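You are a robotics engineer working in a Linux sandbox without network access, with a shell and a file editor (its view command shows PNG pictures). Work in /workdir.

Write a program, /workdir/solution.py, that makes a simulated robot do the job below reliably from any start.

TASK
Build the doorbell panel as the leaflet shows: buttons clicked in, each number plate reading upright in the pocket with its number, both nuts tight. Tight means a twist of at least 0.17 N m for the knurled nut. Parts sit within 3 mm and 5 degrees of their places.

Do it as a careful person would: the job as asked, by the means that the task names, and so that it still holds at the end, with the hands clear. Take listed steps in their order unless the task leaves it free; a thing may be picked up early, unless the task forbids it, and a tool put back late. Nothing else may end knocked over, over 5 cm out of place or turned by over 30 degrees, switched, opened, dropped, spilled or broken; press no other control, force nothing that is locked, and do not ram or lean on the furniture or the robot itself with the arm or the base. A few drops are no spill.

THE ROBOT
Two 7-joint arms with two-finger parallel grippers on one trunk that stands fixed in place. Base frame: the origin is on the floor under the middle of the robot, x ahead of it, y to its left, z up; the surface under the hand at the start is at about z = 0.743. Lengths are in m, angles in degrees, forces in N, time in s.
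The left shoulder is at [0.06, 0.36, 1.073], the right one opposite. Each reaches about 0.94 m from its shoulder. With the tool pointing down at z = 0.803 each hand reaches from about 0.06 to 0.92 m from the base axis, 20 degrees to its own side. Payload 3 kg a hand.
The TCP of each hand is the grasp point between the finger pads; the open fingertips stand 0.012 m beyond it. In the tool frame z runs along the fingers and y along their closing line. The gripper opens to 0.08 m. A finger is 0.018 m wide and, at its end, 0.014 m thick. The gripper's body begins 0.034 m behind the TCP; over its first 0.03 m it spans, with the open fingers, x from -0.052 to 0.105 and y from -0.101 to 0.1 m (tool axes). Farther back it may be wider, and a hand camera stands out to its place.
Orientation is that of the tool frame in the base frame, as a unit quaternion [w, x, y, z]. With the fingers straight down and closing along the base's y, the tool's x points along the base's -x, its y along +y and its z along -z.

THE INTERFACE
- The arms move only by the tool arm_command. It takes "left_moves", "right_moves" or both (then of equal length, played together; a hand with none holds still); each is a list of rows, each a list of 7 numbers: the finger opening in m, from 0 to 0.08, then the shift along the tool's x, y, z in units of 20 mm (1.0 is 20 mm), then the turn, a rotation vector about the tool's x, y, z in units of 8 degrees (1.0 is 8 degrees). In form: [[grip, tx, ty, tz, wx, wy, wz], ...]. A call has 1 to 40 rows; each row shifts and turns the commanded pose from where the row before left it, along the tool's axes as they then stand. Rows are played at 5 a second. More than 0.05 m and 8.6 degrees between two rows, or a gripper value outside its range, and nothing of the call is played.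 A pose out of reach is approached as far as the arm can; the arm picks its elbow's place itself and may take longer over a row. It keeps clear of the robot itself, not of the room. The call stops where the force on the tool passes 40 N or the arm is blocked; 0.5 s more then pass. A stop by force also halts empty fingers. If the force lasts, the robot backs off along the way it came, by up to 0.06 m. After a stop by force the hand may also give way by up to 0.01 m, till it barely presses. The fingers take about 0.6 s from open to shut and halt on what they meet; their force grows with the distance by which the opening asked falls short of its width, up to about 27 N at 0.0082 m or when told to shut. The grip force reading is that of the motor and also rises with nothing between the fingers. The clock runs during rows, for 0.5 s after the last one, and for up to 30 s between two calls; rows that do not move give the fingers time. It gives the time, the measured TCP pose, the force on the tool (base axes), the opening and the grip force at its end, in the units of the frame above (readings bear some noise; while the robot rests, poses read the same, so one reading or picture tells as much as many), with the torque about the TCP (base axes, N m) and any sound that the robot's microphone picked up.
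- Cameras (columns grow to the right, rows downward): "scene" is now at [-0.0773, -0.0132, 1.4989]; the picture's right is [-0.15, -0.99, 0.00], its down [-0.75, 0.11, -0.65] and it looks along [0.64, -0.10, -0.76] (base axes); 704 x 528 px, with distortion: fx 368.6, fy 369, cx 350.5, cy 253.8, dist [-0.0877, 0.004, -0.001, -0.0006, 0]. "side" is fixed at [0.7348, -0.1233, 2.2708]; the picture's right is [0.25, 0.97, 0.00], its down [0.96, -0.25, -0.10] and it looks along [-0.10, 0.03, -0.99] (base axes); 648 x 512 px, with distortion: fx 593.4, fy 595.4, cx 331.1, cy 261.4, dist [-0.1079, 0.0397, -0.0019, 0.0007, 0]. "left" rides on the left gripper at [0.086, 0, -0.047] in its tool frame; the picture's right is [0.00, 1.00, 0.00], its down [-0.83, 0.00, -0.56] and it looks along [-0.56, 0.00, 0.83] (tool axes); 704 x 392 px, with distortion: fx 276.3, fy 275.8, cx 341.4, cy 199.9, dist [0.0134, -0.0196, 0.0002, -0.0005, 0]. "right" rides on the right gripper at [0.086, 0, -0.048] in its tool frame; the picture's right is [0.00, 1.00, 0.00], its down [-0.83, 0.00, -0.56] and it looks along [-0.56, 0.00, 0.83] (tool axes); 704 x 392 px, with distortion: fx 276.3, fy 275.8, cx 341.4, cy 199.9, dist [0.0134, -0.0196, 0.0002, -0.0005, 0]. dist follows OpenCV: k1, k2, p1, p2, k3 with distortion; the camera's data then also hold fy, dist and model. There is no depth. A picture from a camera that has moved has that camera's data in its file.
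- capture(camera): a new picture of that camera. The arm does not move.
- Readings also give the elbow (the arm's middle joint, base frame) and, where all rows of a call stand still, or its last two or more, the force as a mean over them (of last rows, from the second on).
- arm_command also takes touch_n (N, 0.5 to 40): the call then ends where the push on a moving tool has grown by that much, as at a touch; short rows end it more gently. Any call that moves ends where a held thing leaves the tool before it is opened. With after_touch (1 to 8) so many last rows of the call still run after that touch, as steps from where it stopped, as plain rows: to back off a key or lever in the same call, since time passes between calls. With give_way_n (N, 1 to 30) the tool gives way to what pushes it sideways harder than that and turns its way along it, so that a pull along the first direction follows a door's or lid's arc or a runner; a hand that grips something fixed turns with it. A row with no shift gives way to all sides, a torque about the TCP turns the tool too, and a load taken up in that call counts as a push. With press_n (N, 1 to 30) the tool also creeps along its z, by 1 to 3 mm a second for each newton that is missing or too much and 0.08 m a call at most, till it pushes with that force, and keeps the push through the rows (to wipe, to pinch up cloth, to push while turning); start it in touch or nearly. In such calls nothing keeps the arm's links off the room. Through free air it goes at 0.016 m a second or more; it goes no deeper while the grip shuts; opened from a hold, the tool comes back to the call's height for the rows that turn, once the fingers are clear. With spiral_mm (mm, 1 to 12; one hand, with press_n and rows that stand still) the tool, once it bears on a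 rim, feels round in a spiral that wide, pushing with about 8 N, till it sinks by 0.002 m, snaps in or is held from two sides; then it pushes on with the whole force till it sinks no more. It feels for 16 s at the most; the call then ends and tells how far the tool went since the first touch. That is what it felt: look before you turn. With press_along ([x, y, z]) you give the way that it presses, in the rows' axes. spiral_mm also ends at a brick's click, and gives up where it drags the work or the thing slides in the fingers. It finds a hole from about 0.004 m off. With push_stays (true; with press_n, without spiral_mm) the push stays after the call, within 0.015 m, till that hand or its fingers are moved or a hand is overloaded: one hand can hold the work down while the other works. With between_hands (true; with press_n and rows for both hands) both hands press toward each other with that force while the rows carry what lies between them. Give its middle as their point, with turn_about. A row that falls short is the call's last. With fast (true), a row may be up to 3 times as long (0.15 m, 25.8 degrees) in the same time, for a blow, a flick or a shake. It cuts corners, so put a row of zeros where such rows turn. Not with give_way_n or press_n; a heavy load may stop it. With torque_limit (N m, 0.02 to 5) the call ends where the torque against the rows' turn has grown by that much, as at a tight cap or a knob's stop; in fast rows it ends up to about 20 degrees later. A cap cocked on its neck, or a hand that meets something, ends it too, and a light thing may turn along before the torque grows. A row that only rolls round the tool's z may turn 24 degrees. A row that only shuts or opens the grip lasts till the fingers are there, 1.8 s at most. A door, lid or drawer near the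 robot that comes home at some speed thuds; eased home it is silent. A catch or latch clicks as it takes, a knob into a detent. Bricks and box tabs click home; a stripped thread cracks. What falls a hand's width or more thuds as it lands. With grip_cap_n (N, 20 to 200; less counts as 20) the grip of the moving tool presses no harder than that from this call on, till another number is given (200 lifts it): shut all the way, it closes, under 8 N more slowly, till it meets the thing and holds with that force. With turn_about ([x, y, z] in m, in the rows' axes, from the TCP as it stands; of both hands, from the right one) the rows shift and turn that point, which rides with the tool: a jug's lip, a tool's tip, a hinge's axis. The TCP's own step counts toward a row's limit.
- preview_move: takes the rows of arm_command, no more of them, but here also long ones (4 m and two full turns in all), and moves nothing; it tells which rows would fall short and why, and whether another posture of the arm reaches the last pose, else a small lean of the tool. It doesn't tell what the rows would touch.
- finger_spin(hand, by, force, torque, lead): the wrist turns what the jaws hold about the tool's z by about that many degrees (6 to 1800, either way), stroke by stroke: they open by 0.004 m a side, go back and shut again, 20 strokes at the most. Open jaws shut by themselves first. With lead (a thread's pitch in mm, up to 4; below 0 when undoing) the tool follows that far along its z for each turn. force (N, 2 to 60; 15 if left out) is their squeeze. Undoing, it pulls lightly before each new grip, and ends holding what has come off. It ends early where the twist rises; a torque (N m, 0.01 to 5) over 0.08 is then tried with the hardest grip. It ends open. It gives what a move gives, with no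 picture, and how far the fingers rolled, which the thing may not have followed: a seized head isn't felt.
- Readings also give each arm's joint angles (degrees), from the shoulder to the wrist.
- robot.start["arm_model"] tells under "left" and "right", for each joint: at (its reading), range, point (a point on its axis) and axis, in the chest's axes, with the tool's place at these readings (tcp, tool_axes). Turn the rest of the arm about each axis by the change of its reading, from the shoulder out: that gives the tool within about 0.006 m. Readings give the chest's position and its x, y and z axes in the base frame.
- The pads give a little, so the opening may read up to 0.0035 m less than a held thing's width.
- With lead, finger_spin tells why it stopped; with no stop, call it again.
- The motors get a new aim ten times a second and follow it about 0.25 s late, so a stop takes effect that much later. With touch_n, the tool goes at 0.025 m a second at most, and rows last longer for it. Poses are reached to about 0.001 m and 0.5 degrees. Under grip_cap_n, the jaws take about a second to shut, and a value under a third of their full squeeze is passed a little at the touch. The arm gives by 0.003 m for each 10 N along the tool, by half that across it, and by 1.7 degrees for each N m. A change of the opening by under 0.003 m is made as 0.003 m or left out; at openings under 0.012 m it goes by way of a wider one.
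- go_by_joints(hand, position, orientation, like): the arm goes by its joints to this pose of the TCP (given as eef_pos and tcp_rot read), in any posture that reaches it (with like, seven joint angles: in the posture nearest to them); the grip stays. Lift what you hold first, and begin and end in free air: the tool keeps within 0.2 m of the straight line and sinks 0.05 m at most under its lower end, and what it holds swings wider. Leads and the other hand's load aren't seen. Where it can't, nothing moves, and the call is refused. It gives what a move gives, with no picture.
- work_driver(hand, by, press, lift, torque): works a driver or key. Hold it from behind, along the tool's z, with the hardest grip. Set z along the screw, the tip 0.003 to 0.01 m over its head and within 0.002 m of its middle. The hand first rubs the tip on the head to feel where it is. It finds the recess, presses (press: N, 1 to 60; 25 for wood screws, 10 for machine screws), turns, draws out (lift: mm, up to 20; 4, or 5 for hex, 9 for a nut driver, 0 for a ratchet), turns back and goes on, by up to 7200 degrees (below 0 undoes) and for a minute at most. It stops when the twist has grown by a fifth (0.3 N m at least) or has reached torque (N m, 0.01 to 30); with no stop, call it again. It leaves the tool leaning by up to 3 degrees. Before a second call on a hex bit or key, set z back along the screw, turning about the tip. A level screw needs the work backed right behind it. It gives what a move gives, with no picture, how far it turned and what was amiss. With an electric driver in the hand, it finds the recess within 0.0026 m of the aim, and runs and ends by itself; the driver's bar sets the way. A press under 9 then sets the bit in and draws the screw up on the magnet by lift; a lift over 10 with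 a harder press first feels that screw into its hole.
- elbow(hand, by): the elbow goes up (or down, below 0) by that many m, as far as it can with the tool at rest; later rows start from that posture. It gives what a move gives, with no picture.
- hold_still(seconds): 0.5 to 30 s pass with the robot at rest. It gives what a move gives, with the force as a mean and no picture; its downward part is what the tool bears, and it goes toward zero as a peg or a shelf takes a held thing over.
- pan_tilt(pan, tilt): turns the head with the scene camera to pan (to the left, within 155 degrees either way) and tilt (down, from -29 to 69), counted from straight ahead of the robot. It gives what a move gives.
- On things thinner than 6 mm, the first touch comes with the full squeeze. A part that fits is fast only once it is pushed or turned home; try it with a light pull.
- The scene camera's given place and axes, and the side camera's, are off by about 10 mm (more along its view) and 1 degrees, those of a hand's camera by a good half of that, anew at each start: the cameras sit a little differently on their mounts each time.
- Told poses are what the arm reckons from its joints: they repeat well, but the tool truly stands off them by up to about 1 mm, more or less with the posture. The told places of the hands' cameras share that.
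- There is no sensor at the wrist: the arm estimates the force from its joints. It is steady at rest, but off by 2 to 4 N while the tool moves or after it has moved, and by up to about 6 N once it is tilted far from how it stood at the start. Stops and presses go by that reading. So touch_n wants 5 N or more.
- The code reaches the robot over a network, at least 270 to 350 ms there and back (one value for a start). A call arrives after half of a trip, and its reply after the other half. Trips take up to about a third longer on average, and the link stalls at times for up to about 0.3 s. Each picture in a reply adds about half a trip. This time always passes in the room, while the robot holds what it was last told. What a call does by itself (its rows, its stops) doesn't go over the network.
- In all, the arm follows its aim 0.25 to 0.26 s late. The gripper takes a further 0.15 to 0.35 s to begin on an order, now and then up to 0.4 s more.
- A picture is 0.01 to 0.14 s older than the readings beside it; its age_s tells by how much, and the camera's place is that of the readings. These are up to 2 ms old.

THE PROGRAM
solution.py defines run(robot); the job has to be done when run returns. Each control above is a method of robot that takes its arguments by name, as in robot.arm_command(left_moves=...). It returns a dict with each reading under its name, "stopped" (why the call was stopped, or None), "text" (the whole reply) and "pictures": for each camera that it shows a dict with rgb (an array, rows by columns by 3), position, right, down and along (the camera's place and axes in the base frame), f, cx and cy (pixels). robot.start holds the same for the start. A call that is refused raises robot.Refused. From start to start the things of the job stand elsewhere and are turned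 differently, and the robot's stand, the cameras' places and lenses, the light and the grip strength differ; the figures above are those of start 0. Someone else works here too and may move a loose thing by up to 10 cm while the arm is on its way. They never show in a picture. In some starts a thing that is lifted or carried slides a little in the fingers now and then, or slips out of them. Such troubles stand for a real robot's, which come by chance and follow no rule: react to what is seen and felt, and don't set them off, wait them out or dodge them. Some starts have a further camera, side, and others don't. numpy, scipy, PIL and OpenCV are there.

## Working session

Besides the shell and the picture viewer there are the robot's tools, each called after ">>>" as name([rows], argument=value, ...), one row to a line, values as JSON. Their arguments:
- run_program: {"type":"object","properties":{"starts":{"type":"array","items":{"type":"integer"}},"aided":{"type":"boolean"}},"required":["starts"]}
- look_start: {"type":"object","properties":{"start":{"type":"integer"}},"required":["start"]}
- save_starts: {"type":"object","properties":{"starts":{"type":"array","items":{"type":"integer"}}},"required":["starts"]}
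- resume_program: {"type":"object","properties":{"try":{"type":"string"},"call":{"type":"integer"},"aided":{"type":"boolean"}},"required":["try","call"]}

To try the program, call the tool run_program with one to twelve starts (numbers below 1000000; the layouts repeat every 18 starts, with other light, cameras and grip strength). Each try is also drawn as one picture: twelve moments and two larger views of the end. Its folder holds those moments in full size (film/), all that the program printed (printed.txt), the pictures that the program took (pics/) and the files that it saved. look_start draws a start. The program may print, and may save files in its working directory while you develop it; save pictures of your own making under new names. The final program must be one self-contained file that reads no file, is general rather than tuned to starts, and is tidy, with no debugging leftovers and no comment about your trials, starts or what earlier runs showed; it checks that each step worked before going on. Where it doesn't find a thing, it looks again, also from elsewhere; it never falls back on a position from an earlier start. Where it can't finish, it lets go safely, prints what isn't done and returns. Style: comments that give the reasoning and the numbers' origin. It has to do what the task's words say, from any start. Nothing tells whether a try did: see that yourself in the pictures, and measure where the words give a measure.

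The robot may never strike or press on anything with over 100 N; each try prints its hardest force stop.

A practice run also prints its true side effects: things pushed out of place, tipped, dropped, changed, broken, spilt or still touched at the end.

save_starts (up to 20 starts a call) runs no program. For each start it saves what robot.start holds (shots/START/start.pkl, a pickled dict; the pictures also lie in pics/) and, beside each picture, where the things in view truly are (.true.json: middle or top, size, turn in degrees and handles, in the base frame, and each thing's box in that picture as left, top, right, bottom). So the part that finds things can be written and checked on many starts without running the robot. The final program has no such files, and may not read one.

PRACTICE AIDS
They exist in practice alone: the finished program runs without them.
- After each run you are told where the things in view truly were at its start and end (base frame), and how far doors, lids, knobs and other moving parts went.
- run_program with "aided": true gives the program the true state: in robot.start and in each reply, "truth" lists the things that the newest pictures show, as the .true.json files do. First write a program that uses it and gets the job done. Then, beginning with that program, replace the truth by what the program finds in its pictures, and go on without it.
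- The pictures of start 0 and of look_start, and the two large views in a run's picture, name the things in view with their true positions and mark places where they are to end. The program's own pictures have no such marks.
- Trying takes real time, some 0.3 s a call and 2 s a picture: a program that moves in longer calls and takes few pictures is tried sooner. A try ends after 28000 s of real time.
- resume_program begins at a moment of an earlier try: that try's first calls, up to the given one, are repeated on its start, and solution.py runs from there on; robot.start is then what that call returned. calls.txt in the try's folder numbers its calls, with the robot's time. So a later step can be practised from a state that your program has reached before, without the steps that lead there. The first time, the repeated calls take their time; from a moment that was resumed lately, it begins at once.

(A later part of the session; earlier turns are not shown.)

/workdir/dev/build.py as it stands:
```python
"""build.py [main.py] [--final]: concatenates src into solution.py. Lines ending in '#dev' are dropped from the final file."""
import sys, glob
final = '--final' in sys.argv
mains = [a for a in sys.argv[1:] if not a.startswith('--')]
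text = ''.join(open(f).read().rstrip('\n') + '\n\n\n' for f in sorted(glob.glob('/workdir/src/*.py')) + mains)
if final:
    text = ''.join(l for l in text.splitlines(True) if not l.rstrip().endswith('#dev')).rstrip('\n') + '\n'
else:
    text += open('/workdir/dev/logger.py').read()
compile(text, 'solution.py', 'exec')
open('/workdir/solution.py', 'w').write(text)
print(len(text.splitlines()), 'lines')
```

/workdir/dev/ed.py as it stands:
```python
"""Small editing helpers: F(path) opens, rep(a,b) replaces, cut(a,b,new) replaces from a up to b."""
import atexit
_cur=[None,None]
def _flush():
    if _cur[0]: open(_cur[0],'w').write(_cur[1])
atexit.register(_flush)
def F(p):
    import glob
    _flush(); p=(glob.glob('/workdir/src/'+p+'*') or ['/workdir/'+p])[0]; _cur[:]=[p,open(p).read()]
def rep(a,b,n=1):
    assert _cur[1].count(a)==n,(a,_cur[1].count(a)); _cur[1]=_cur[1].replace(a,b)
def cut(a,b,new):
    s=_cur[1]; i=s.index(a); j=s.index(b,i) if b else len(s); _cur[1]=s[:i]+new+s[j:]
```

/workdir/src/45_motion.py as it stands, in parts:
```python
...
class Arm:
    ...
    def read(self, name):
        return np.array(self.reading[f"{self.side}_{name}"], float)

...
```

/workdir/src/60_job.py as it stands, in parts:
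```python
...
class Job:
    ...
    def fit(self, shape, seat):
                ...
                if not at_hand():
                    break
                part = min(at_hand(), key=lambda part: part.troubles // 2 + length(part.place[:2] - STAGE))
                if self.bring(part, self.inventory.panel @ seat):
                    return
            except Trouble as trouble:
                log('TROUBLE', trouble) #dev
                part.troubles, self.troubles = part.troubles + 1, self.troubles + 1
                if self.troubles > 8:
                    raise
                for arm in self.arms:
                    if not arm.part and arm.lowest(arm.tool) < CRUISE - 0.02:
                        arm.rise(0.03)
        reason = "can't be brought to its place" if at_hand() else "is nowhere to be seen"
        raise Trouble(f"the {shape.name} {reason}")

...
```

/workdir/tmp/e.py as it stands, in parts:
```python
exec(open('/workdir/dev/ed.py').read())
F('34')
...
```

>>> run_program(starts=[300,301,302,303,304,305,306,307,308,309,310,311])

```text
start 300: the program ran to its end; ended at 1434 s after 578 calls; force stops 0; side effects: none; picture: runs/036_start300/film.png
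truly, at the start (base frame, m): round speaker middle [0.396, -0.16, 0.748], turned 60.0 degrees; number plate middle [0.552, -0.428, 0.739], turned -142.0 degrees; number plate middle [0.619, -0.363, 0.748], turned -76.0 degrees; number plate middle [0.68, -0.256, 0.748], turned 76.0 degrees; number plate middle [0.601, -0.269, 0.748], turned -148.0 degrees; number plate middle [0.557, -0.16, 0.748], turned -175.0 degrees; number plate middle [0.711, -0.172, 0.748], turned -120.0 degrees; number plate middle [0.444, -0.355, 0.748], turned -150.0 degrees; number plate middle [0.49, -0.239, 0.748], turned -165.0 degrees; face plate middle [0.499, 0.342, 0.752], turned -92.0 degrees; bell button middle [0.732, 0.477, 0.749], turned -113.0 degrees; bell button middle [0.655, 0.364, 0.749], turned -126.0 degrees; bell button middle [0.666, 0.315, 0.749], turned -61.0 degrees; bell button middle [0.711, 0.246, 0.749], turned 96.0 degrees; bell button middle [0.692, 0.419, 0.749], turned -92.0 degrees; bell button middle [0.649, 0.414, 0.749], turned 163.0 degrees
truly, at the end (base frame, m): round speaker middle [0.633, 0.119, 0.772], turned 71.0 degrees; number plate middle [0.65, 0.038, 0.772], turned -92.0 degrees; number plate middle [0.614, 0.039, 0.772], turned -92.0 degrees; number plate middle [0.577, 0.04, 0.772], turned -92.0 degrees; number plate middle [0.541, 0.041, 0.772], turned -92.0 degrees; number plate middle [0.647, -0.055, 0.772], turned -92.0 degrees; number plate middle [0.611, -0.054, 0.772], turned -92.0 degrees; number plate middle [0.575, -0.053, 0.772], turned -92.0 degrees; number plate middle [0.538, -0.052, 0.772], turned -91.0 degrees; face plate middle [0.595, 0.031, 0.782], turned -92.0 degrees; bell button middle [0.575, -0.015, 0.773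], turned -155.0 degrees; bell button middle [0.578, 0.078, 0.773], turned -160.0 degrees; bell button middle [0.614, 0.077, 0.773], turned -9.0 degrees; bell button middle [0.65, 0.076, 0.773], turned 55.0 degrees; bell button middle [0.611, -0.016, 0.773], turned -135.0 degrees; bell button middle [0.542, 0.079, 0.773], turned 132.0 degrees

start 301: the program ran to its end; ended at 1699 s after 658 calls; force stops 0; side effects: none; picture: runs/036_start301/film.png
truly, at the start (base frame, m): round speaker middle [0.265, -0.582, 0.75], turned 74.0 degrees; number plate middle [0.248, -0.892, 0.745], turned 162.0 degrees; number plate middle [0.316, -0.687, 0.75], turned 144.0 degrees; number plate middle [0.422, -0.827, 0.75], turned 84.0 degrees; number plate middle [0.19, -0.657, 0.75], turned 64.0 degrees; number plate middle [0.355, -0.756, 0.75], turned 104.0 degrees; number plate middle [0.174, -0.809, 0.747], turned 7.0 degrees; number plate middle [0.254, -0.738, 0.75], turned 108.0 degrees; number plate middle [0.301, -0.927, 0.747], turned -97.0 degrees; face plate middle [0.645, -0.254, 0.754], turned -133.0 degrees; bell button middle [0.787, -0.273, 0.751], turned -64.0 degrees; bell button middle [0.837, -0.217, 0.741], turned -43.0 degrees; bell button middle [0.783, -0.429, 0.751], turned 154.0 degrees; bell button middle [0.734, -0.377, 0.751], turned 20.0 degrees; bell button middle [0.837, -0.382, 0.751], turned -171.0 degrees; bell button middle [0.787, -0.322, 0.751], turned 131.0 degrees
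truly, at the end (base frame, m): round speaker middle [0.598, -0.51, 0.774], turned 150.0 degrees; number plate middle [0.556, -0.581, 0.774], turned -133.0 degrees; number plate middle [0.531, -0.557, 0.774], turned -133.0 degrees; number plate middle [0.504, -0.533, 0.774], turned -133.0 degrees; number plate middle [0.477, -0.508, 0.774], turned -133.0 degrees; number plate middle [0.494, -0.65, 0.774], turned -133.0 degrees; number plate middle [0.467, -0.624, 0.774], turned -133.0 degrees; number plate middle [0.44, -0.6, 0.774], turned -133.0 degrees; number plate middle [0.415, -0.576, 0.774], turned -133.0 degrees; face plate middle [0.512, -0.55, 0.784], turned -133.0 degrees; bell button middle [0.493, -0.597, 0.775], turned -92.0 degrees; bell button middle [0.44, -0.548, 0.775], turned 39.0 degrees; bell button middle [0.504, -0.48, 0.775], turned -177.0 degrees; bell button middle [0.53, -0.504, 0.775], turned -1.0 degrees; bell button middle [0.467, -0.572, 0.775], turned -166.0 degrees; bell button middle [0.519, -0.621, 0.775], turned 103.0 degrees

start 302: the program ran to its end; ended at 1724 s after 703 calls; force stops 0; side effects: none; picture: runs/036_start302/film.png
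truly, at the start (base frame, m): round speaker middle [0.464, -0.102, 0.756], turned -83.0 degrees; number plate middle [0.676, -0.156, 0.756], turned 147.0 degrees; number plate middle [0.665, -0.039, 0.756], turned 144.0 degrees; number plate middle [0.683, -0.311, 0.747], turned -121.0 degrees; number plate middle [0.53, -0.133, 0.756], turned 177.0 degrees; number plate middle [0.745, -0.23, 0.756], turned 108.0 degrees; number plate middle [0.575, -0.269, 0.756], turned 61.0 degrees; number plate middle [0.601, -0.066, 0.756], turned -57.0 degrees; number plate middle [0.75, -0.141, 0.756], turned 173.0 degrees; face plate middle [0.456, 0.438, 0.76], turned -83.0 degrees; bell button middle [0.597, 0.563, 0.757], turned 85.0 degrees; bell button middle [0.645, 0.486, 0.757], turned -175.0 degrees; bell button middle [0.802, 0.483, 0.748], turned -71.0 degrees; bell button middle [0.615, 0.446, 0.757], turned -177.0 degrees; bell button middle [0.569, 0.614, 0.747], turned 8.0 degrees; bell button middle [0.576, 0.52, 0.757], turned 18.0 degrees
truly, at the end (base frame, m): round speaker middle [0.621, 0.236, 0.78], turned -39.0 degrees; number plate middle [0.649, 0.159, 0.78], turned -83.0 degrees; number plate middle [0.614, 0.155, 0.78], turned -83.0 degrees; number plate middle [0.578, 0.151, 0.78], turned -83.0 degrees; number plate middle [0.541, 0.147, 0.78], turned -83.0 degrees; number plate middle [0.66, 0.067, 0.78], turned -83.0 degrees; number plate middle [0.625, 0.063, 0.78], turned -83.0 degrees; number plate middle [0.589, 0.059, 0.78], turned -83.0 degrees; number plate middle [0.552, 0.054, 0.78], turned -83.0 degrees; face plate middle [0.597, 0.145, 0.79], turned -83.0 degrees; bell button middle [0.655, 0.105, 0.781], turned 36.0 degrees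; bell button middle [0.573, 0.189, 0.781], turned 147.0 degrees; bell button middle [0.62, 0.101, 0.781], turned 119.0 degrees; bell button middle [0.609, 0.193, 0.781], turned -132.0 degrees; bell button middle [0.584, 0.096, 0.781], turned -45.0 degrees; bell button middle [0.537, 0.184, 0.781], turned -30.0 degrees

start 303: the program ran to its end; ended at 1838 s after 755 calls; force stops 0; side effects: none; picture: runs/036_start303/film.png
truly, at the start (base frame, m): round speaker middle [0.774, -0.234, 0.749], turned -137.0 degrees; number plate middle [0.689, -0.366, 0.74], turned -152.0 degrees; number plate middle [0.676, -0.127, 0.749], turned 93.0 degrees; number plate middle [0.822, -0.374, 0.74], turned -9.0 degrees; number plate middle [0.756, -0.107, 0.749], turned -120.0 degrees; number plate middle [0.605, -0.286, 0.749], turned -68.0 degrees; number plate middle [0.855, -0.242, 0.749], turned -39.0 degrees; number plate middle [0.607, -0.215, 0.749], turned -112.0 degrees; number plate middle [0.815, -0.147, 0.749], turned -112.0 degrees; face plate middle [0.63, 0.396, 0.753], turned -90.0 degrees; bell button middle [0.812, 0.41, 0.751], turned 52.0 degrees; bell button middle [0.782, 0.451, 0.751], turned 47.0 degrees; bell button middle [0.81, 0.361, 0.751], turned 134.0 degrees; bell button middle [0.741, 0.303, 0.751], turned 160.0 degrees; bell button middle [0.855, 0.446, 0.751], turned -66.0 degrees; bell button middle [0.742, 0.519, 0.751], turned 65.0 degrees
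truly, at the end (base frame, m): round speaker middle [0.772, 0.177, 0.773], turned -83.0 degrees; number plate middle [0.791, 0.097, 0.773], turned -89.0 degrees; number plate middle [0.755, 0.097, 0.773], turned -90.0 degrees; number plate middle [0.719, 0.097, 0.773], turned -89.0 degrees; number plate middle [0.683, 0.096, 0.773], turned -90.0 degrees; number plate middle [0.791, 0.004, 0.773], turned -90.0 degrees; number plate middle [0.756, 0.004, 0.773], turned -90.0 degrees; number plate middle [0.72, 0.003, 0.773], turned -90.0 degrees; number plate middle [0.684, 0.003, 0.773], turned -90.0 degrees; face plate middle [0.738, 0.088, 0.783], turned -89.0 degrees; bell button middle [0.683, 0.134, 0.775], turned 40.0 degrees; bell button middle [0.755, 0.042, 0.775], turned 11.0 degrees; bell button middle [0.719, 0.134, 0.775], turned 122.0 degrees; bell button middle [0.791, 0.135, 0.775], turned -157.0 degrees; bell button middle [0.719, 0.041, 0.775], turned -69.0 degrees; bell button middle [0.683, 0.041, 0.775], turned 26.0 degrees

start 304: the program ran to its end; ended at 1908 s after 749 calls; force stops 0; side effects: none; picture: runs/036_start304/film.png
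truly, at the start (base frame, m): round speaker middle [0.531, -0.142, 0.764], turned -85.0 degrees; number plate middle [0.772, -0.308, 0.763], turned -99.0 degrees; number plate middle [0.647, -0.103, 0.764], turned 103.0 degrees; number plate middle [0.598, -0.298, 0.764], turned 24.0 degrees; number plate middle [0.601, -0.193, 0.764], turned 83.0 degrees; number plate middle [0.677, -0.178, 0.764], turned 125.0 degrees; number plate middle [0.73, -0.245, 0.764], turned 90.0 degrees; number plate middle [0.68, -0.316, 0.763], turned -129.0 degrees; number plate middle [0.8, -0.124, 0.764], turned -23.0 degrees; face plate middle [0.541, 0.398, 0.768], turned -85.0 degrees; bell button middle [0.648, 0.544, 0.766], turned 76.0 degrees; bell button middle [0.762, 0.487, 0.766], turned 39.0 degrees; bell button middle [0.717, 0.614, 0.757], turned 46.0 degrees; bell button middle [0.755, 0.58, 0.755], turned 2.0 degrees; bell button middle [0.707, 0.479, 0.766], turned 20.0 degrees; bell button middle [0.637, 0.472, 0.766], turned -101.0 degrees
truly, at the end (base frame, m): round speaker middle [0.7, 0.192, 0.788], turned -111.0 degrees; number plate middle [0.725, 0.114, 0.788], turned -85.0 degrees; number plate middle [0.689, 0.111, 0.788], turned -85.0 degrees; number plate middle [0.653, 0.107, 0.788], turned -85.0 degrees; number plate middle [0.616, 0.104, 0.788], turned -85.0 degrees; number plate middle [0.732, 0.021, 0.788], turned -85.0 degrees; number plate middle [0.697, 0.018, 0.788], turned -85.0 degrees; number plate middle [0.661, 0.015, 0.788], turned -85.0 degrees; number plate middle [0.625, 0.012, 0.788], turned -85.0 degrees; face plate middle [0.672, 0.102, 0.798], turned -85.0 degrees; bell button middle [0.729, 0.059, 0.79], turned 39.0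 degrees; bell button middle [0.613, 0.142, 0.79], turned 10.0 degrees; bell button middle [0.621, 0.049, 0.79], turned -49.0 degrees; bell button middle [0.657, 0.052, 0.79], turned -158.0 degrees; bell button middle [0.649, 0.145, 0.79], turned -11.0 degrees; bell button middle [0.721, 0.151, 0.79], turned -151.0 degrees

start 305: the program ran to its end; ended at 1461 s after 582 calls; force stops 1, the hardest at 40 N; side effects: none; picture: runs/036_start305/film.png
truly, at the start (base frame, m): round speaker middle [0.575, -0.484, 0.74], turned -30.0 degrees; number plate middle [0.462, -0.386, 0.749], turned 97.0 degrees; number plate middle [0.703, -0.421, 0.749], turned -66.0 degrees; number plate middle [0.717, -0.337, 0.749], turned 132.0 degrees; number plate middle [0.54, -0.214, 0.749], turned 123.0 degrees; number plate middle [0.641, -0.335, 0.749], turned 18.0 degrees; number plate middle [0.723, -0.22, 0.749], turned -145.0 degrees; number plate middle [0.478, -0.285, 0.749], turned 102.0 degrees; number plate middle [0.629, -0.208, 0.749], turned 61.0 degrees; face plate middle [0.483, 0.29, 0.753], turned -87.0 degrees; bell button middle [0.635, 0.382, 0.751], turned 34.0 degrees; bell button middle [0.686, 0.428, 0.751], turned 2.0 degrees; bell button middle [0.704, 0.308, 0.751], turned 97.0 degrees; bell button middle [0.674, 0.479, 0.742], turned 57.0 degrees; bell button middle [0.654, 0.439, 0.751], turned -157.0 degrees; bell button middle [0.593, 0.386, 0.751], turned -33.0 degrees
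truly, at the end (base frame, m): round speaker middle [0.636, 0.077, 0.773], turned 17.0 degrees; number plate middle [0.657, -0.002, 0.773], turned -87.0 degrees; number plate middle [0.621, -0.003, 0.773], turned -87.0 degrees; number plate middle [0.586, -0.005, 0.773], turned -87.0 degrees; number plate middle [0.549, -0.006, 0.773], turned -88.0 degrees; number plate middle [0.662, -0.095, 0.773], turned -87.0 degrees; number plate middle [0.626, -0.096, 0.773], turned -87.0 degrees; number plate middle [0.59, -0.098, 0.773], turned -87.0 degrees; number plate middle [0.554, -0.099, 0.773], turned -87.0 degrees; face plate middle [0.604, -0.013, 0.783], turned -87.0 degrees; bell button middle [0.66, -0.056, 0.775], turned -8.0 degrees; bell button middle [0.588, -0.059, 0.775], turned -46.0 degrees; bell button middle [0.584, 0.034, 0.775], turned 78.0 degrees; bell button middle [0.552, -0.061, 0.775], turned -25.0 degrees; bell button middle [0.624, -0.058, 0.775], turned 147.0 degrees; bell button middle [0.548, 0.032, 0.775], turned -61.0 degrees

start 306: the program ran to its end; ended at 1689 s after 708 calls; force stops 1, the hardest at 44 N; side effects: none; picture: runs/036_start306/film.png
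truly, at the start (base frame, m): round speaker middle [0.489, -0.295, 0.748], turned -134.0 degrees; number plate middle [0.395, -0.564, 0.739], turned -67.0 degrees; number plate middle [0.409, -0.373, 0.748], turned -95.0 degrees; number plate middle [0.451, -0.557, 0.739], turned -74.0 degrees; number plate middle [0.666, -0.567, 0.739], turned -9.0 degrees; number plate middle [0.696, -0.455, 0.748], turned -87.0 degrees; number plate middle [0.699, -0.355, 0.748], turned -75.0 degrees; number plate middle [0.64, -0.423, 0.748], turned 148.0 degrees; number plate middle [0.581, -0.542, 0.743], turned -152.0 degrees; face plate middle [0.518, 0.21, 0.752], turned 80.0 degrees; bell button middle [0.697, 0.304, 0.749], turned -75.0 degrees; bell button middle [0.65, 0.296, 0.749], turned 7.0 degrees; bell button middle [0.785, 0.362, 0.74], turned -61.0 degrees; bell button middle [0.702, 0.161, 0.749], turned 59.0 degrees; bell button middle [0.752, 0.309, 0.749], turned -18.0 degrees; bell button middle [0.734, 0.237, 0.749], turned 136.0 degrees
truly, at the end (base frame, m): round speaker middle [0.655, -0.027, 0.772], turned -96.0 degrees; number plate middle [0.666, -0.108, 0.772], turned -95.0 degrees; number plate middle [0.63, -0.105, 0.772], turned -95.0 degrees; number plate middle [0.594, -0.102, 0.772], turned -95.0 degrees; number plate middle [0.559, -0.099, 0.772], turned -94.0 degrees; number plate middle [0.658, -0.201, 0.772], turned -95.0 degrees; number plate middle [0.623, -0.197, 0.772], turned -95.0 degrees; number plate middle [0.587, -0.195, 0.772], turned -94.0 degrees; number plate middle [0.551, -0.191, 0.772], turned -95.0 degrees; face plate middle [0.612, -0.112, 0.782], turned -95.0 degrees; bell button middle [0.661, -0.163, 0.773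], turned -106.0 degrees; bell button middle [0.561, -0.061, 0.773], turned -25.0 degrees; bell button middle [0.59, -0.157, 0.773], turned -114.0 degrees; bell button middle [0.669, -0.07, 0.773], turned 21.0 degrees; bell button middle [0.626, -0.16, 0.773], turned -66.0 degrees; bell button middle [0.633, -0.067, 0.773], turned -174.0 degrees

start 307: the program ran to its end; ended at 1403 s after 579 calls; force stops 0; side effects: none; picture: runs/036_start307/film.png
truly, at the start (base frame, m): round speaker middle [0.5, -0.307, 0.763], turned -8.0 degrees; number plate middle [0.785, -0.395, 0.763], turned 63.0 degrees; number plate middle [0.66, -0.262, 0.763], turned 102.0 degrees; number plate middle [0.754, -0.234, 0.763], turned 179.0 degrees; number plate middle [0.566, -0.201, 0.763], turned 13.0 degrees; number plate middle [0.588, -0.309, 0.763], turned -110.0 degrees; number plate middle [0.707, -0.362, 0.763], turned -91.0 degrees; number plate middle [0.508, -0.416, 0.763], turned 115.0 degrees; number plate middle [0.653, -0.361, 0.763], turned 14.0 degrees; face plate middle [0.501, 0.293, 0.767], turned -84.0 degrees; bell button middle [0.706, 0.423, 0.764], turned 146.0 degrees; bell button middle [0.713, 0.353, 0.764], turned -19.0 degrees; bell button middle [0.732, 0.472, 0.754], turned -54.0 degrees; bell button middle [0.709, 0.311, 0.764], turned 99.0 degrees; bell button middle [0.616, 0.329, 0.764], turned -10.0 degrees; bell button middle [0.667, 0.44, 0.764], turned 67.0 degrees
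truly, at the end (base frame, m): round speaker middle [0.664, 0.091, 0.787], turned 14.0 degrees; number plate middle [0.691, 0.012, 0.787], turned -84.0 degrees; number plate middle [0.655, 0.009, 0.787], turned -84.0 degrees; number plate middle [0.619, 0.005, 0.787], turned -84.0 degrees; number plate middle [0.583, 0.0, 0.787], turned -85.0 degrees; number plate middle [0.7, -0.08, 0.787], turned -84.0 degrees; number plate middle [0.665, -0.084, 0.787], turned -84.0 degrees; number plate middle [0.629, -0.088, 0.787], turned -84.0 degrees; number plate middle [0.593, -0.091, 0.787], turned -83.0 degrees; face plate middle [0.639, -0.002, 0.797], turned -84.0 degrees; bell button middle [0.661, -0.046, 0.788], turned 97.0 degrees; bell button middle [0.696, -0.042, 0.788], turned -49.0 degrees; bell button middle [0.589, -0.054, 0.788], turned 83.0 degrees; bell button middle [0.579, 0.039, 0.788], turned 35.0 degrees; bell button middle [0.615, 0.042, 0.788], turned -28.0 degrees; bell button middle [0.625, -0.05, 0.788], turned 26.0 degrees

start 308: the program ran to its end; ended at 1439 s after 581 calls; force stops 0; side effects: none; picture: runs/036_start308/film.png
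truly, at the start (base frame, m): round speaker middle [0.435, -0.186, 0.767], turned -7.0 degrees; number plate middle [0.652, -0.406, 0.758], turned 76.0 degrees; number plate middle [0.526, -0.372, 0.765], turned 46.0 degrees; number plate middle [0.719, -0.18, 0.767], turned 21.0 degrees; number plate middle [0.554, -0.168, 0.767], turned -89.0 degrees; number plate middle [0.709, -0.371, 0.762], turned -122.0 degrees; number plate middle [0.513, -0.254, 0.767], turned -105.0 degrees; number plate middle [0.465, -0.427, 0.758], turned 92.0 degrees; number plate middle [0.604, -0.232, 0.767], turned -134.0 degrees; face plate middle [0.464, 0.349, 0.771], turned -85.0 degrees; bell button middle [0.681, 0.428, 0.768], turned -20.0 degrees; bell button middle [0.677, 0.483, 0.768], turned -104.0 degrees; bell button middle [0.699, 0.275, 0.768], turned 48.0 degrees; bell button middle [0.518, 0.525, 0.759], turned 91.0 degrees; bell button middle [0.56, 0.438, 0.768], turned 18.0 degrees; bell button middle [0.63, 0.497, 0.768], turned -35.0 degrees
truly, at the end (base frame, m): round speaker middle [0.624, 0.143, 0.791], turned 8.0 degrees; number plate middle [0.649, 0.064, 0.791], turned -85.0 degrees; number plate middle [0.613, 0.061, 0.791], turned -85.0 degrees; number plate middle [0.577, 0.058, 0.791], turned -86.0 degrees; number plate middle [0.541, 0.056, 0.791], turned -85.0 degrees; number plate middle [0.657, -0.028, 0.791], turned -85.0 degrees; number plate middle [0.621, -0.032, 0.791], turned -85.0 degrees; number plate middle [0.585, -0.035, 0.791], turned -85.0 degrees; number plate middle [0.549, -0.037, 0.791], turned -85.0 degrees; face plate middle [0.596, 0.052, 0.801], turned -85.0 degrees; bell button middle [0.653, 0.01, 0.792], turned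 -58.0 degrees; bell button middle [0.546, 0.0, 0.792], turned -155.0 degrees; bell button middle [0.609, 0.099, 0.792], turned 101.0 degrees; bell button middle [0.582, 0.003, 0.792], turned -10.0 degrees; bell button middle [0.538, 0.093, 0.792], turned -11.0 degrees; bell button middle [0.617, 0.007, 0.792], turned -77.0 degrees

start 309: the program ran to its end; ended at 2398 s after 958 calls; force stops 9, the hardest at 48 N; side effects: none; picture: runs/036_start309/film.png
truly, at the start (base frame, m): round speaker middle [0.556, -0.555, 0.758], turned 11.0 degrees; number plate middle [0.736, -0.55, 0.76], turned 179.0 degrees; number plate middle [0.757, -0.326, 0.767], turned -67.0 degrees; number plate middle [0.518, -0.344, 0.767], turned 70.0 degrees; number plate middle [0.677, -0.446, 0.767], turned -132.0 degrees; number plate middle [0.615, -0.463, 0.767], turned 49.0 degrees; number plate middle [0.669, -0.524, 0.765], turned -56.0 degrees; number plate middle [0.589, -0.339, 0.767], turned -18.0 degrees; number plate middle [0.672, -0.385, 0.767], turned -152.0 degrees; face plate middle [0.627, 0.209, 0.771], turned -97.0 degrees; bell button middle [0.803, 0.229, 0.768], turned 165.0 degrees; bell button middle [0.739, 0.211, 0.768], turned -133.0 degrees; bell button middle [0.783, 0.416, 0.759], turned -114.0 degrees; bell button middle [0.806, 0.191, 0.768], turned 42.0 degrees; bell button middle [0.841, 0.193, 0.768], turned -88.0 degrees; bell button middle [0.766, 0.355, 0.758], turned 174.0 degrees
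truly, at the end (base frame, m): round speaker middle [0.744, -0.025, 0.791], turned 63.0 degrees; number plate middle [0.754, -0.107, 0.791], turned -97.0 degrees; number plate middle [0.718, -0.103, 0.791], turned -96.0 degrees; number plate middle [0.682, -0.099, 0.791], turned -97.0 degrees; number plate middle [0.646, -0.094, 0.791], turned -97.0 degrees; number plate middle [0.743, -0.199, 0.791], turned -97.0 degrees; number plate middle [0.707, -0.196, 0.791], turned -97.0 degrees; number plate middle [0.671, -0.191, 0.791], turned -97.0 degrees; number plate middle [0.636, -0.187, 0.791], turned -97.0 degrees; face plate middle [0.698, -0.11, 0.801], turned -97.0 degrees; bell button middle [0.747, -0.162, 0.792], turned 126.0 degrees; bell button middle [0.722, -0.065, 0.792], turned -82.0 degrees; bell button middle [0.64, -0.149, 0.792], turned 128.0 degrees; bell button middle [0.686, -0.061, 0.792], turned 26.0 degrees; bell button middle [0.65, -0.057, 0.792], turned -110.0 degrees; bell button middle [0.711, -0.157, 0.792], turned 78.0 degrees

start 310: the program ran to its end; ended at 1437 s after 582 calls; force stops 0; side effects: none; picture: runs/036_start310/film.png
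truly, at the start (base frame, m): round speaker middle [0.442, -0.099, 0.763], turned -174.0 degrees; number plate middle [0.65, -0.095, 0.763], turned 79.0 degrees; number plate middle [0.695, -0.269, 0.763], turned -170.0 degrees; number plate middle [0.721, -0.188, 0.763], turned 29.0 degrees; number plate middle [0.443, -0.182, 0.763], turned 23.0 degrees; number plate middle [0.506, -0.295, 0.763], turned -104.0 degrees; number plate middle [0.721, -0.073, 0.763], turned 162.0 degrees; number plate middle [0.449, -0.292, 0.763], turned 178.0 degrees; number plate middle [0.67, -0.361, 0.754], turned -46.0 degrees; face plate middle [0.466, 0.416, 0.767], turned -87.0 degrees; bell button middle [0.631, 0.436, 0.764], turned -112.0 degrees; bell button middle [0.688, 0.511, 0.764], turned -28.0 degrees; bell button middle [0.689, 0.396, 0.764], turned -48.0 degrees; bell button middle [0.572, 0.38, 0.764], turned 48.0 degrees; bell button middle [0.643, 0.471, 0.764], turned -120.0 degrees; bell button middle [0.571, 0.562, 0.764], turned 129.0 degrees
truly, at the end (base frame, m): round speaker middle [0.618, 0.204, 0.787], turned -160.0 degrees; number plate middle [0.641, 0.125, 0.787], turned -87.0 degrees; number plate middle [0.605, 0.123, 0.787], turned -87.0 degrees; number plate middle [0.568, 0.121, 0.787], turned -87.0 degrees; number plate middle [0.533, 0.119, 0.787], turned -87.0 degrees; number plate middle [0.645, 0.032, 0.787], turned -87.0 degrees; number plate middle [0.61, 0.03, 0.787], turned -87.0 degrees; number plate middle [0.574, 0.028, 0.787], turned -87.0 degrees; number plate middle [0.537, 0.026, 0.787], turned -87.0 degrees; face plate middle [0.587, 0.113, 0.797], turned -87.0 degrees; bell button middle [0.53, 0.157, 0.788], turned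 -170.0 degrees; bell button middle [0.607, 0.068, 0.788], turned -61.0 degrees; bell button middle [0.566, 0.159, 0.788], turned -74.0 degrees; bell button middle [0.638, 0.163, 0.788], turned 4.0 degrees; bell button middle [0.643, 0.07, 0.788], turned -154.0 degrees; bell button middle [0.571, 0.066, 0.788], turned 78.0 degrees

start 311: the program ran to its end; ended at 1598 s after 639 calls; force stops 1, the hardest at 40 N; side effects: none; picture: runs/036_start311/film.png
truly, at the start (base frame, m): round speaker middle [0.612, -0.442, 0.755], turned 153.0 degrees; number plate middle [0.652, -0.302, 0.764], turned 172.0 degrees; number plate middle [0.542, -0.321, 0.764], turned 163.0 degrees; number plate middle [0.811, -0.23, 0.764], turned -156.0 degrees; number plate middle [0.762, -0.359, 0.764], turned -132.0 degrees; number plate middle [0.518, -0.173, 0.764], turned -79.0 degrees; number plate middle [0.796, -0.144, 0.764], turned -135.0 degrees; number plate middle [0.549, -0.257, 0.764], turned -89.0 degrees; number plate middle [0.677, -0.21, 0.764], turned 64.0 degrees; face plate middle [0.526, 0.336, 0.768], turned -84.0 degrees; bell button middle [0.704, 0.414, 0.766], turned 99.0 degrees; bell button middle [0.703, 0.373, 0.766], turned 89.0 degrees; bell button middle [0.71, 0.31, 0.766], turned 29.0 degrees; bell button middle [0.757, 0.309, 0.766], turned -108.0 degrees; bell button middle [0.632, 0.463, 0.766], turned 95.0 degrees; bell button middle [0.741, 0.424, 0.766], turned 36.0 degrees
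truly, at the end (base frame, m): round speaker middle [0.691, 0.133, 0.788], turned -161.0 degrees; number plate middle [0.716, 0.056, 0.788], turned -83.0 degrees; number plate middle [0.681, 0.052, 0.788], turned -83.0 degrees; number plate middle [0.646, 0.048, 0.788], turned -84.0 degrees; number plate middle [0.609, 0.043, 0.788], turned -84.0 degrees; number plate middle [0.727, -0.037, 0.788], turned -83.0 degrees; number plate middle [0.691, -0.041, 0.788], turned -83.0 degrees; number plate middle [0.656, -0.045, 0.788], turned -83.0 degrees; number plate middle [0.62, -0.049, 0.788], turned -83.0 degrees; face plate middle [0.665, 0.042, 0.798], turned -84.0 degrees; bell button middle [0.723, 0.001, 0.79], turned 66.0 degrees; bell button middle [0.605, 0.081, 0.79], turned 31.0 degrees; bell button middle [0.713, 0.093, 0.79], turned -6.0 degrees; bell button middle [0.641, 0.085, 0.79], turned -126.0 degrees; bell button middle [0.687, -0.003, 0.79], turned -129.0 degrees; bell button middle [0.651, -0.007, 0.79], turned -6.0 degrees
```

```bash
cd /workdir && ls runs/036_start309 runs/036_start309/film; cat runs/036_start3*/printed.txt | head; ls runs/036_start309/pics | wc -l; head -c 600 runs/036_start309/calls.txt; echo; grep -n -i "force" runs/036_start309/calls.txt | grep -v "changed by as much" | cut -c1-220 | head -30
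```

```text
runs/036_start309:
calls.txt
film
film.png
pics
printed.txt
solution.py

runs/036_start309/film:
00_0s.png
01_51s.png
02_110s.png
03_228s.png
04_355s.png
05_547s.png
06_758s.png
07_935s.png
08_1155s.png
09_1582s.png
10_1985s.png
11_2398s.png
394
1 5.0 s go_by_joints
2 7.0 s go_by_joints
3 9.4 s arm_command
4 12.3 s arm_command
5 12.7 s capture
6 14.7 s arm_command
7 15.1 s capture
8 18.3 s arm_command
9 18.6 s capture
10 21.8 s arm_command
11 22.2 s capture
12 24.6 s arm_command
13 24.9 s capture
14 28.5 s arm_command
15 28.9 s capture
16 32.9 s arm_command
17 33.2 s capture
18 36.5 s arm_command
19 36.8 s capture
20 39.2 s arm_command
21 39.5 s capture
22 45.2 s arm_command
23 45.6 s capture
24 48.0 s arm_command
25 48.4 s capture
26 51.1 s arm_command
27 51.4 s capture
28 54.7 s arm_command
29 55.0 s capture
30 57.3 s arm_command
31
```

View /workdir/runs/036_start309/film.png

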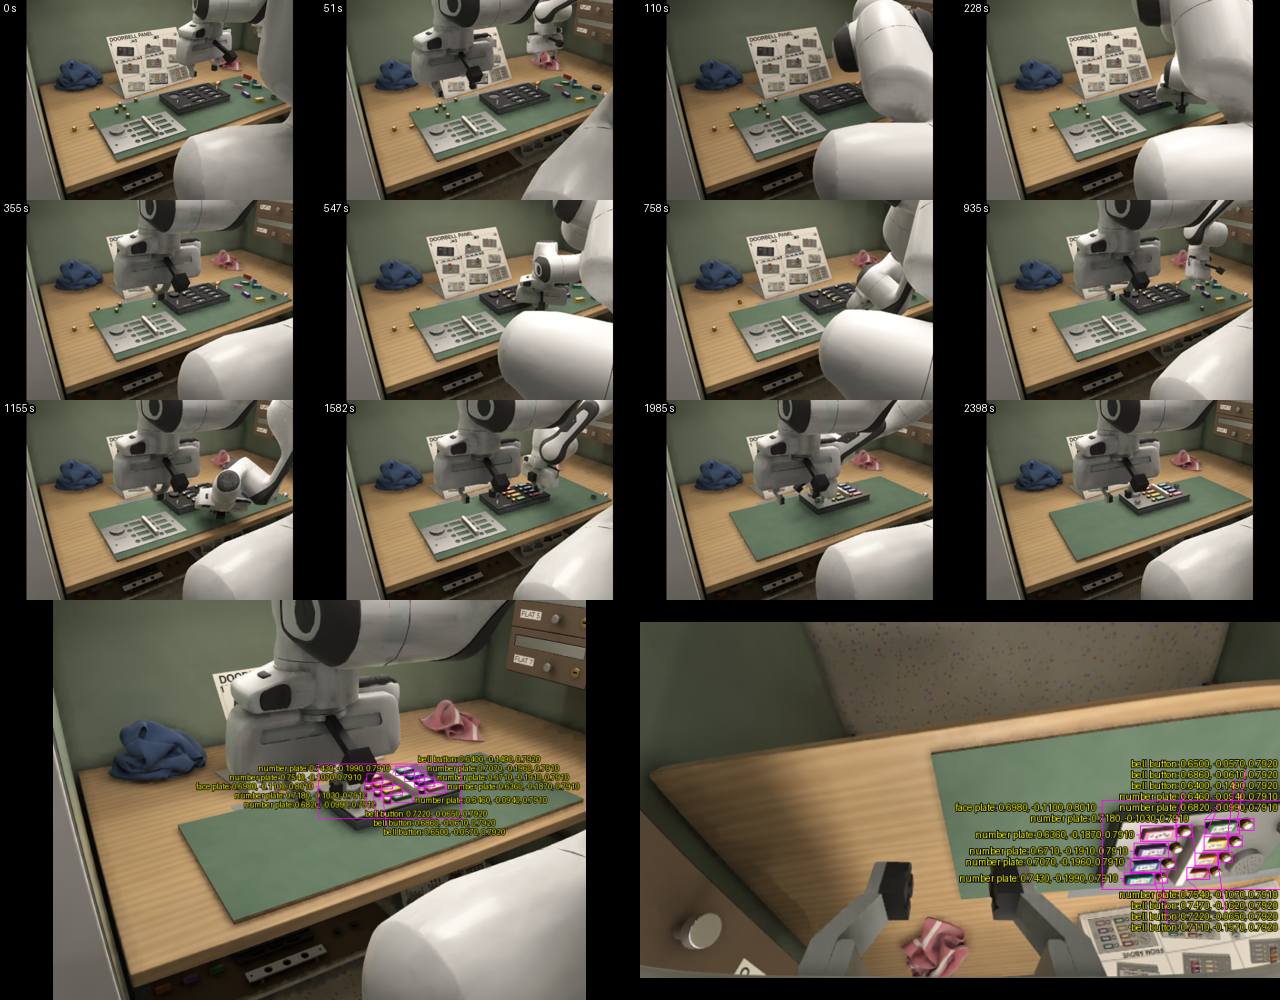

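```bash
cd /workdir && python3 - <<'E'
import cv2,glob,numpy as np
ims=[]
for s in range(300,312):
    f=sorted(glob.glob(f'runs/036_start{s}/film/11_*'))[0]; im=cv2.imread(f); 
    cv2.putText(im,str(s),(5,20),0,0.7,(0,255,255),2); ims.append(im)
print(ims[0].shape)
cv2.imwrite('tmp/a.png',np.vstack([np.hstack(ims[i:i+3]) for i in range(0,12,3)]))
E
for s in $(seq 300 311); do echo "$s $(grep -c finger_spin runs/036_start$s/calls.txt) $(wc -c < runs/036_start$s/printed.txt)"; done
```

```text
(400, 640, 3)
300 4 0
301 4 0
302 4 0
303 4 0
304 4 0
305 4 0
306 4 0
307 4 0
308 4 0
309 4 0
310 5 0
311 4 0
```

View /workdir/tmp/a.png

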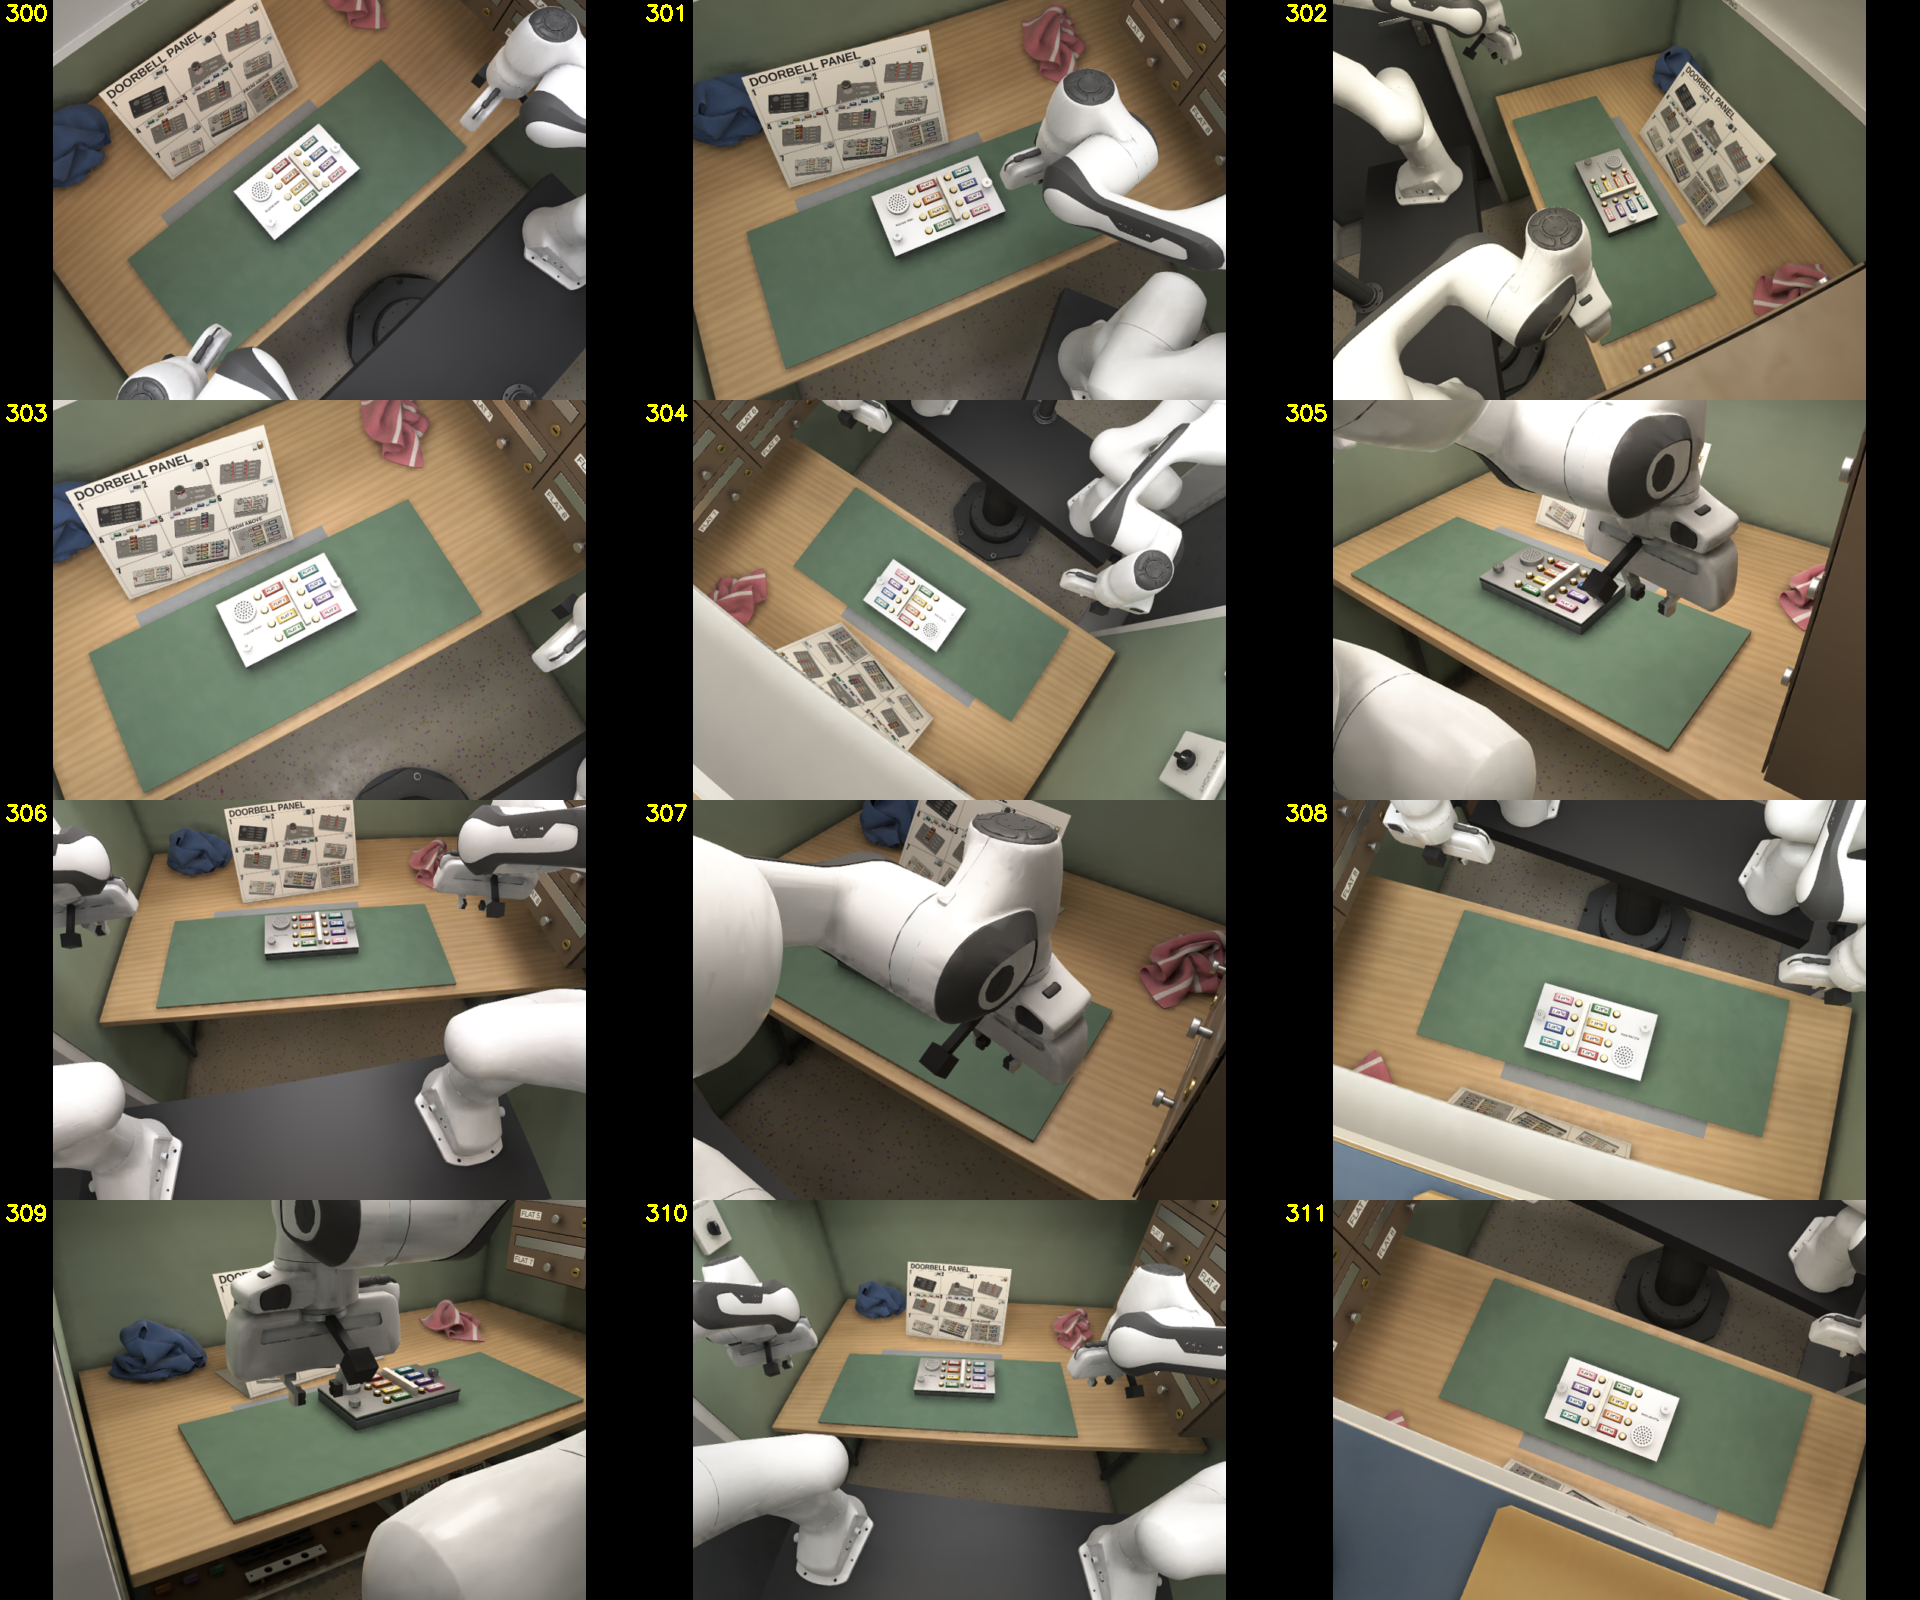

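```bash
cd /workdir && python3 - <<'E'
exec(open('/workdir/dev/ed.py').read())
F('60')
rep("""                if self.troubles > 8:
                    raise
""", """                if self.troubles > 8:
                    raise
                print(f"Trying again: {trouble}.")
""")
E
python3 dev/build.py && OMP_NUM_THREADS=1 python3 dev/t_monte.py 1 1 | tail -1
```

```text
2462 lines
1 [-0.05 -0.46] yaw 7 cpu 36   arms 2, setup events 0
```

>>> run_program(starts=[309,304], aided=true)

```text
start 309: the program ran to its end; ended at 2313 s after 924 calls; force stops 1, the hardest at 42 N; side effects: none; picture: runs/037_start309/film.png
truly, at the start (base frame, m): round speaker middle [0.556, -0.555, 0.758], turned 11.0 degrees; number plate middle [0.736, -0.55, 0.76], turned 179.0 degrees; number plate middle [0.757, -0.326, 0.767], turned -67.0 degrees; number plate middle [0.518, -0.344, 0.767], turned 70.0 degrees; number plate middle [0.677, -0.446, 0.767], turned -132.0 degrees; number plate middle [0.615, -0.463, 0.767], turned 49.0 degrees; number plate middle [0.669, -0.524, 0.765], turned -56.0 degrees; number plate middle [0.589, -0.339, 0.767], turned -18.0 degrees; number plate middle [0.672, -0.385, 0.767], turned -152.0 degrees; face plate middle [0.627, 0.209, 0.771], turned -97.0 degrees; bell button middle [0.803, 0.229, 0.768], turned 165.0 degrees; bell button middle [0.739, 0.211, 0.768], turned -133.0 degrees; bell button middle [0.783, 0.416, 0.759], turned -114.0 degrees; bell button middle [0.806, 0.191, 0.768], turned 42.0 degrees; bell button middle [0.841, 0.193, 0.768], turned -88.0 degrees; bell button middle [0.766, 0.355, 0.758], turned 174.0 degrees
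truly, at the end (base frame, m): round speaker middle [0.742, -0.026, 0.791], turned 61.0 degrees; number plate middle [0.751, -0.107, 0.791], turned -98.0 degrees; number plate middle [0.715, -0.103, 0.791], turned -96.0 degrees; number plate middle [0.68, -0.099, 0.791], turned -97.0 degrees; number plate middle [0.643, -0.095, 0.791], turned -97.0 degrees; number plate middle [0.74, -0.199, 0.791], turned -97.0 degrees; number plate middle [0.705, -0.195, 0.791], turned -97.0 degrees; number plate middle [0.668, -0.191, 0.791], turned -97.0 degrees; number plate middle [0.633, -0.187, 0.791], turned -97.0 degrees; face plate middle [0.697, -0.108, 0.801], turned -97.0 degrees; bell button middle [0.744, -0.162, 0.792], turned 137.0 degrees; bell button middle [0.719, -0.065, 0.792], turned -89.0 degrees; bell button middle [0.637, -0.149, 0.792], turned -171.0 degrees; bell button middle [0.684, -0.061, 0.792], turned 47.0 degrees; bell button middle [0.648, -0.057, 0.792], turned -120.0 degrees; bell button middle [0.673, -0.154, 0.792], turned -45.0 degrees
Trying again: the button slipped out of the fingers.
Trying again: the button slipped out of the fingers.
Trying again: the button slipped out of the fingers.
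Trying again: the button has been moved.
Trying again: the button slipped out of the fingers.
Trying again: the button slipped out of the fingers.
Trying again: the button slipped out of the fingers.
Trying again: the plate 1 isn't where it was.
Trying again: the plate 1 slipped out of the fingers.
Trying again: the plate 2 slipped out of the fingers.
Trying again: the nut slipped out of the fingers.
real 3435 cpu 204 sim 2313 calls 924

start 304: the program ran to its end; ended at 1894 s after 749 calls; force stops 2, the hardest at 51 N; side effects: none; picture: runs/037_start304/film.png
truly, at the start (base frame, m): round speaker middle [0.531, -0.142, 0.764], turned -85.0 degrees; number plate middle [0.772, -0.308, 0.763], turned -99.0 degrees; number plate middle [0.647, -0.103, 0.764], turned 103.0 degrees; number plate middle [0.598, -0.298, 0.764], turned 24.0 degrees; number plate middle [0.601, -0.193, 0.764], turned 83.0 degrees; number plate middle [0.677, -0.178, 0.764], turned 125.0 degrees; number plate middle [0.73, -0.245, 0.764], turned 90.0 degrees; number plate middle [0.68, -0.316, 0.763], turned -129.0 degrees; number plate middle [0.8, -0.124, 0.764], turned -23.0 degrees; face plate middle [0.541, 0.398, 0.768], turned -85.0 degrees; bell button middle [0.648, 0.544, 0.766], turned 76.0 degrees; bell button middle [0.762, 0.487, 0.766], turned 39.0 degrees; bell button middle [0.717, 0.614, 0.757], turned 46.0 degrees; bell button middle [0.755, 0.58, 0.755], turned 2.0 degrees; bell button middle [0.707, 0.479, 0.766], turned 20.0 degrees; bell button middle [0.637, 0.472, 0.766], turned -101.0 degrees
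truly, at the end (base frame, m): round speaker middle [0.7, 0.191, 0.788], turned -102.0 degrees; number plate middle [0.725, 0.113, 0.788], turned -85.0 degrees; number plate middle [0.689, 0.11, 0.788], turned -85.0 degrees; number plate middle [0.653, 0.107, 0.788], turned -85.0 degrees; number plate middle [0.618, 0.104, 0.788], turned -85.0 degrees; number plate middle [0.733, 0.021, 0.788], turned -85.0 degrees; number plate middle [0.698, 0.017, 0.788], turned -85.0 degrees; number plate middle [0.662, 0.014, 0.788], turned -85.0 degrees; number plate middle [0.626, 0.011, 0.788], turned -85.0 degrees; face plate middle [0.673, 0.1, 0.798], turned -85.0 degrees; bell button middle [0.73, 0.058, 0.79], turned 29.0 degrees; bell button middle [0.614, 0.142, 0.79], turned -4.0 degrees; bell button middle [0.622, 0.049, 0.79], turned -54.0 degrees; bell button middle [0.658, 0.052, 0.79], turned -151.0 degrees; bell button middle [0.65, 0.145, 0.79], turned -19.0 degrees; bell button middle [0.722, 0.151, 0.79], turned -145.0 degrees
real 2899 cpu 137 sim 1893 calls 749
```

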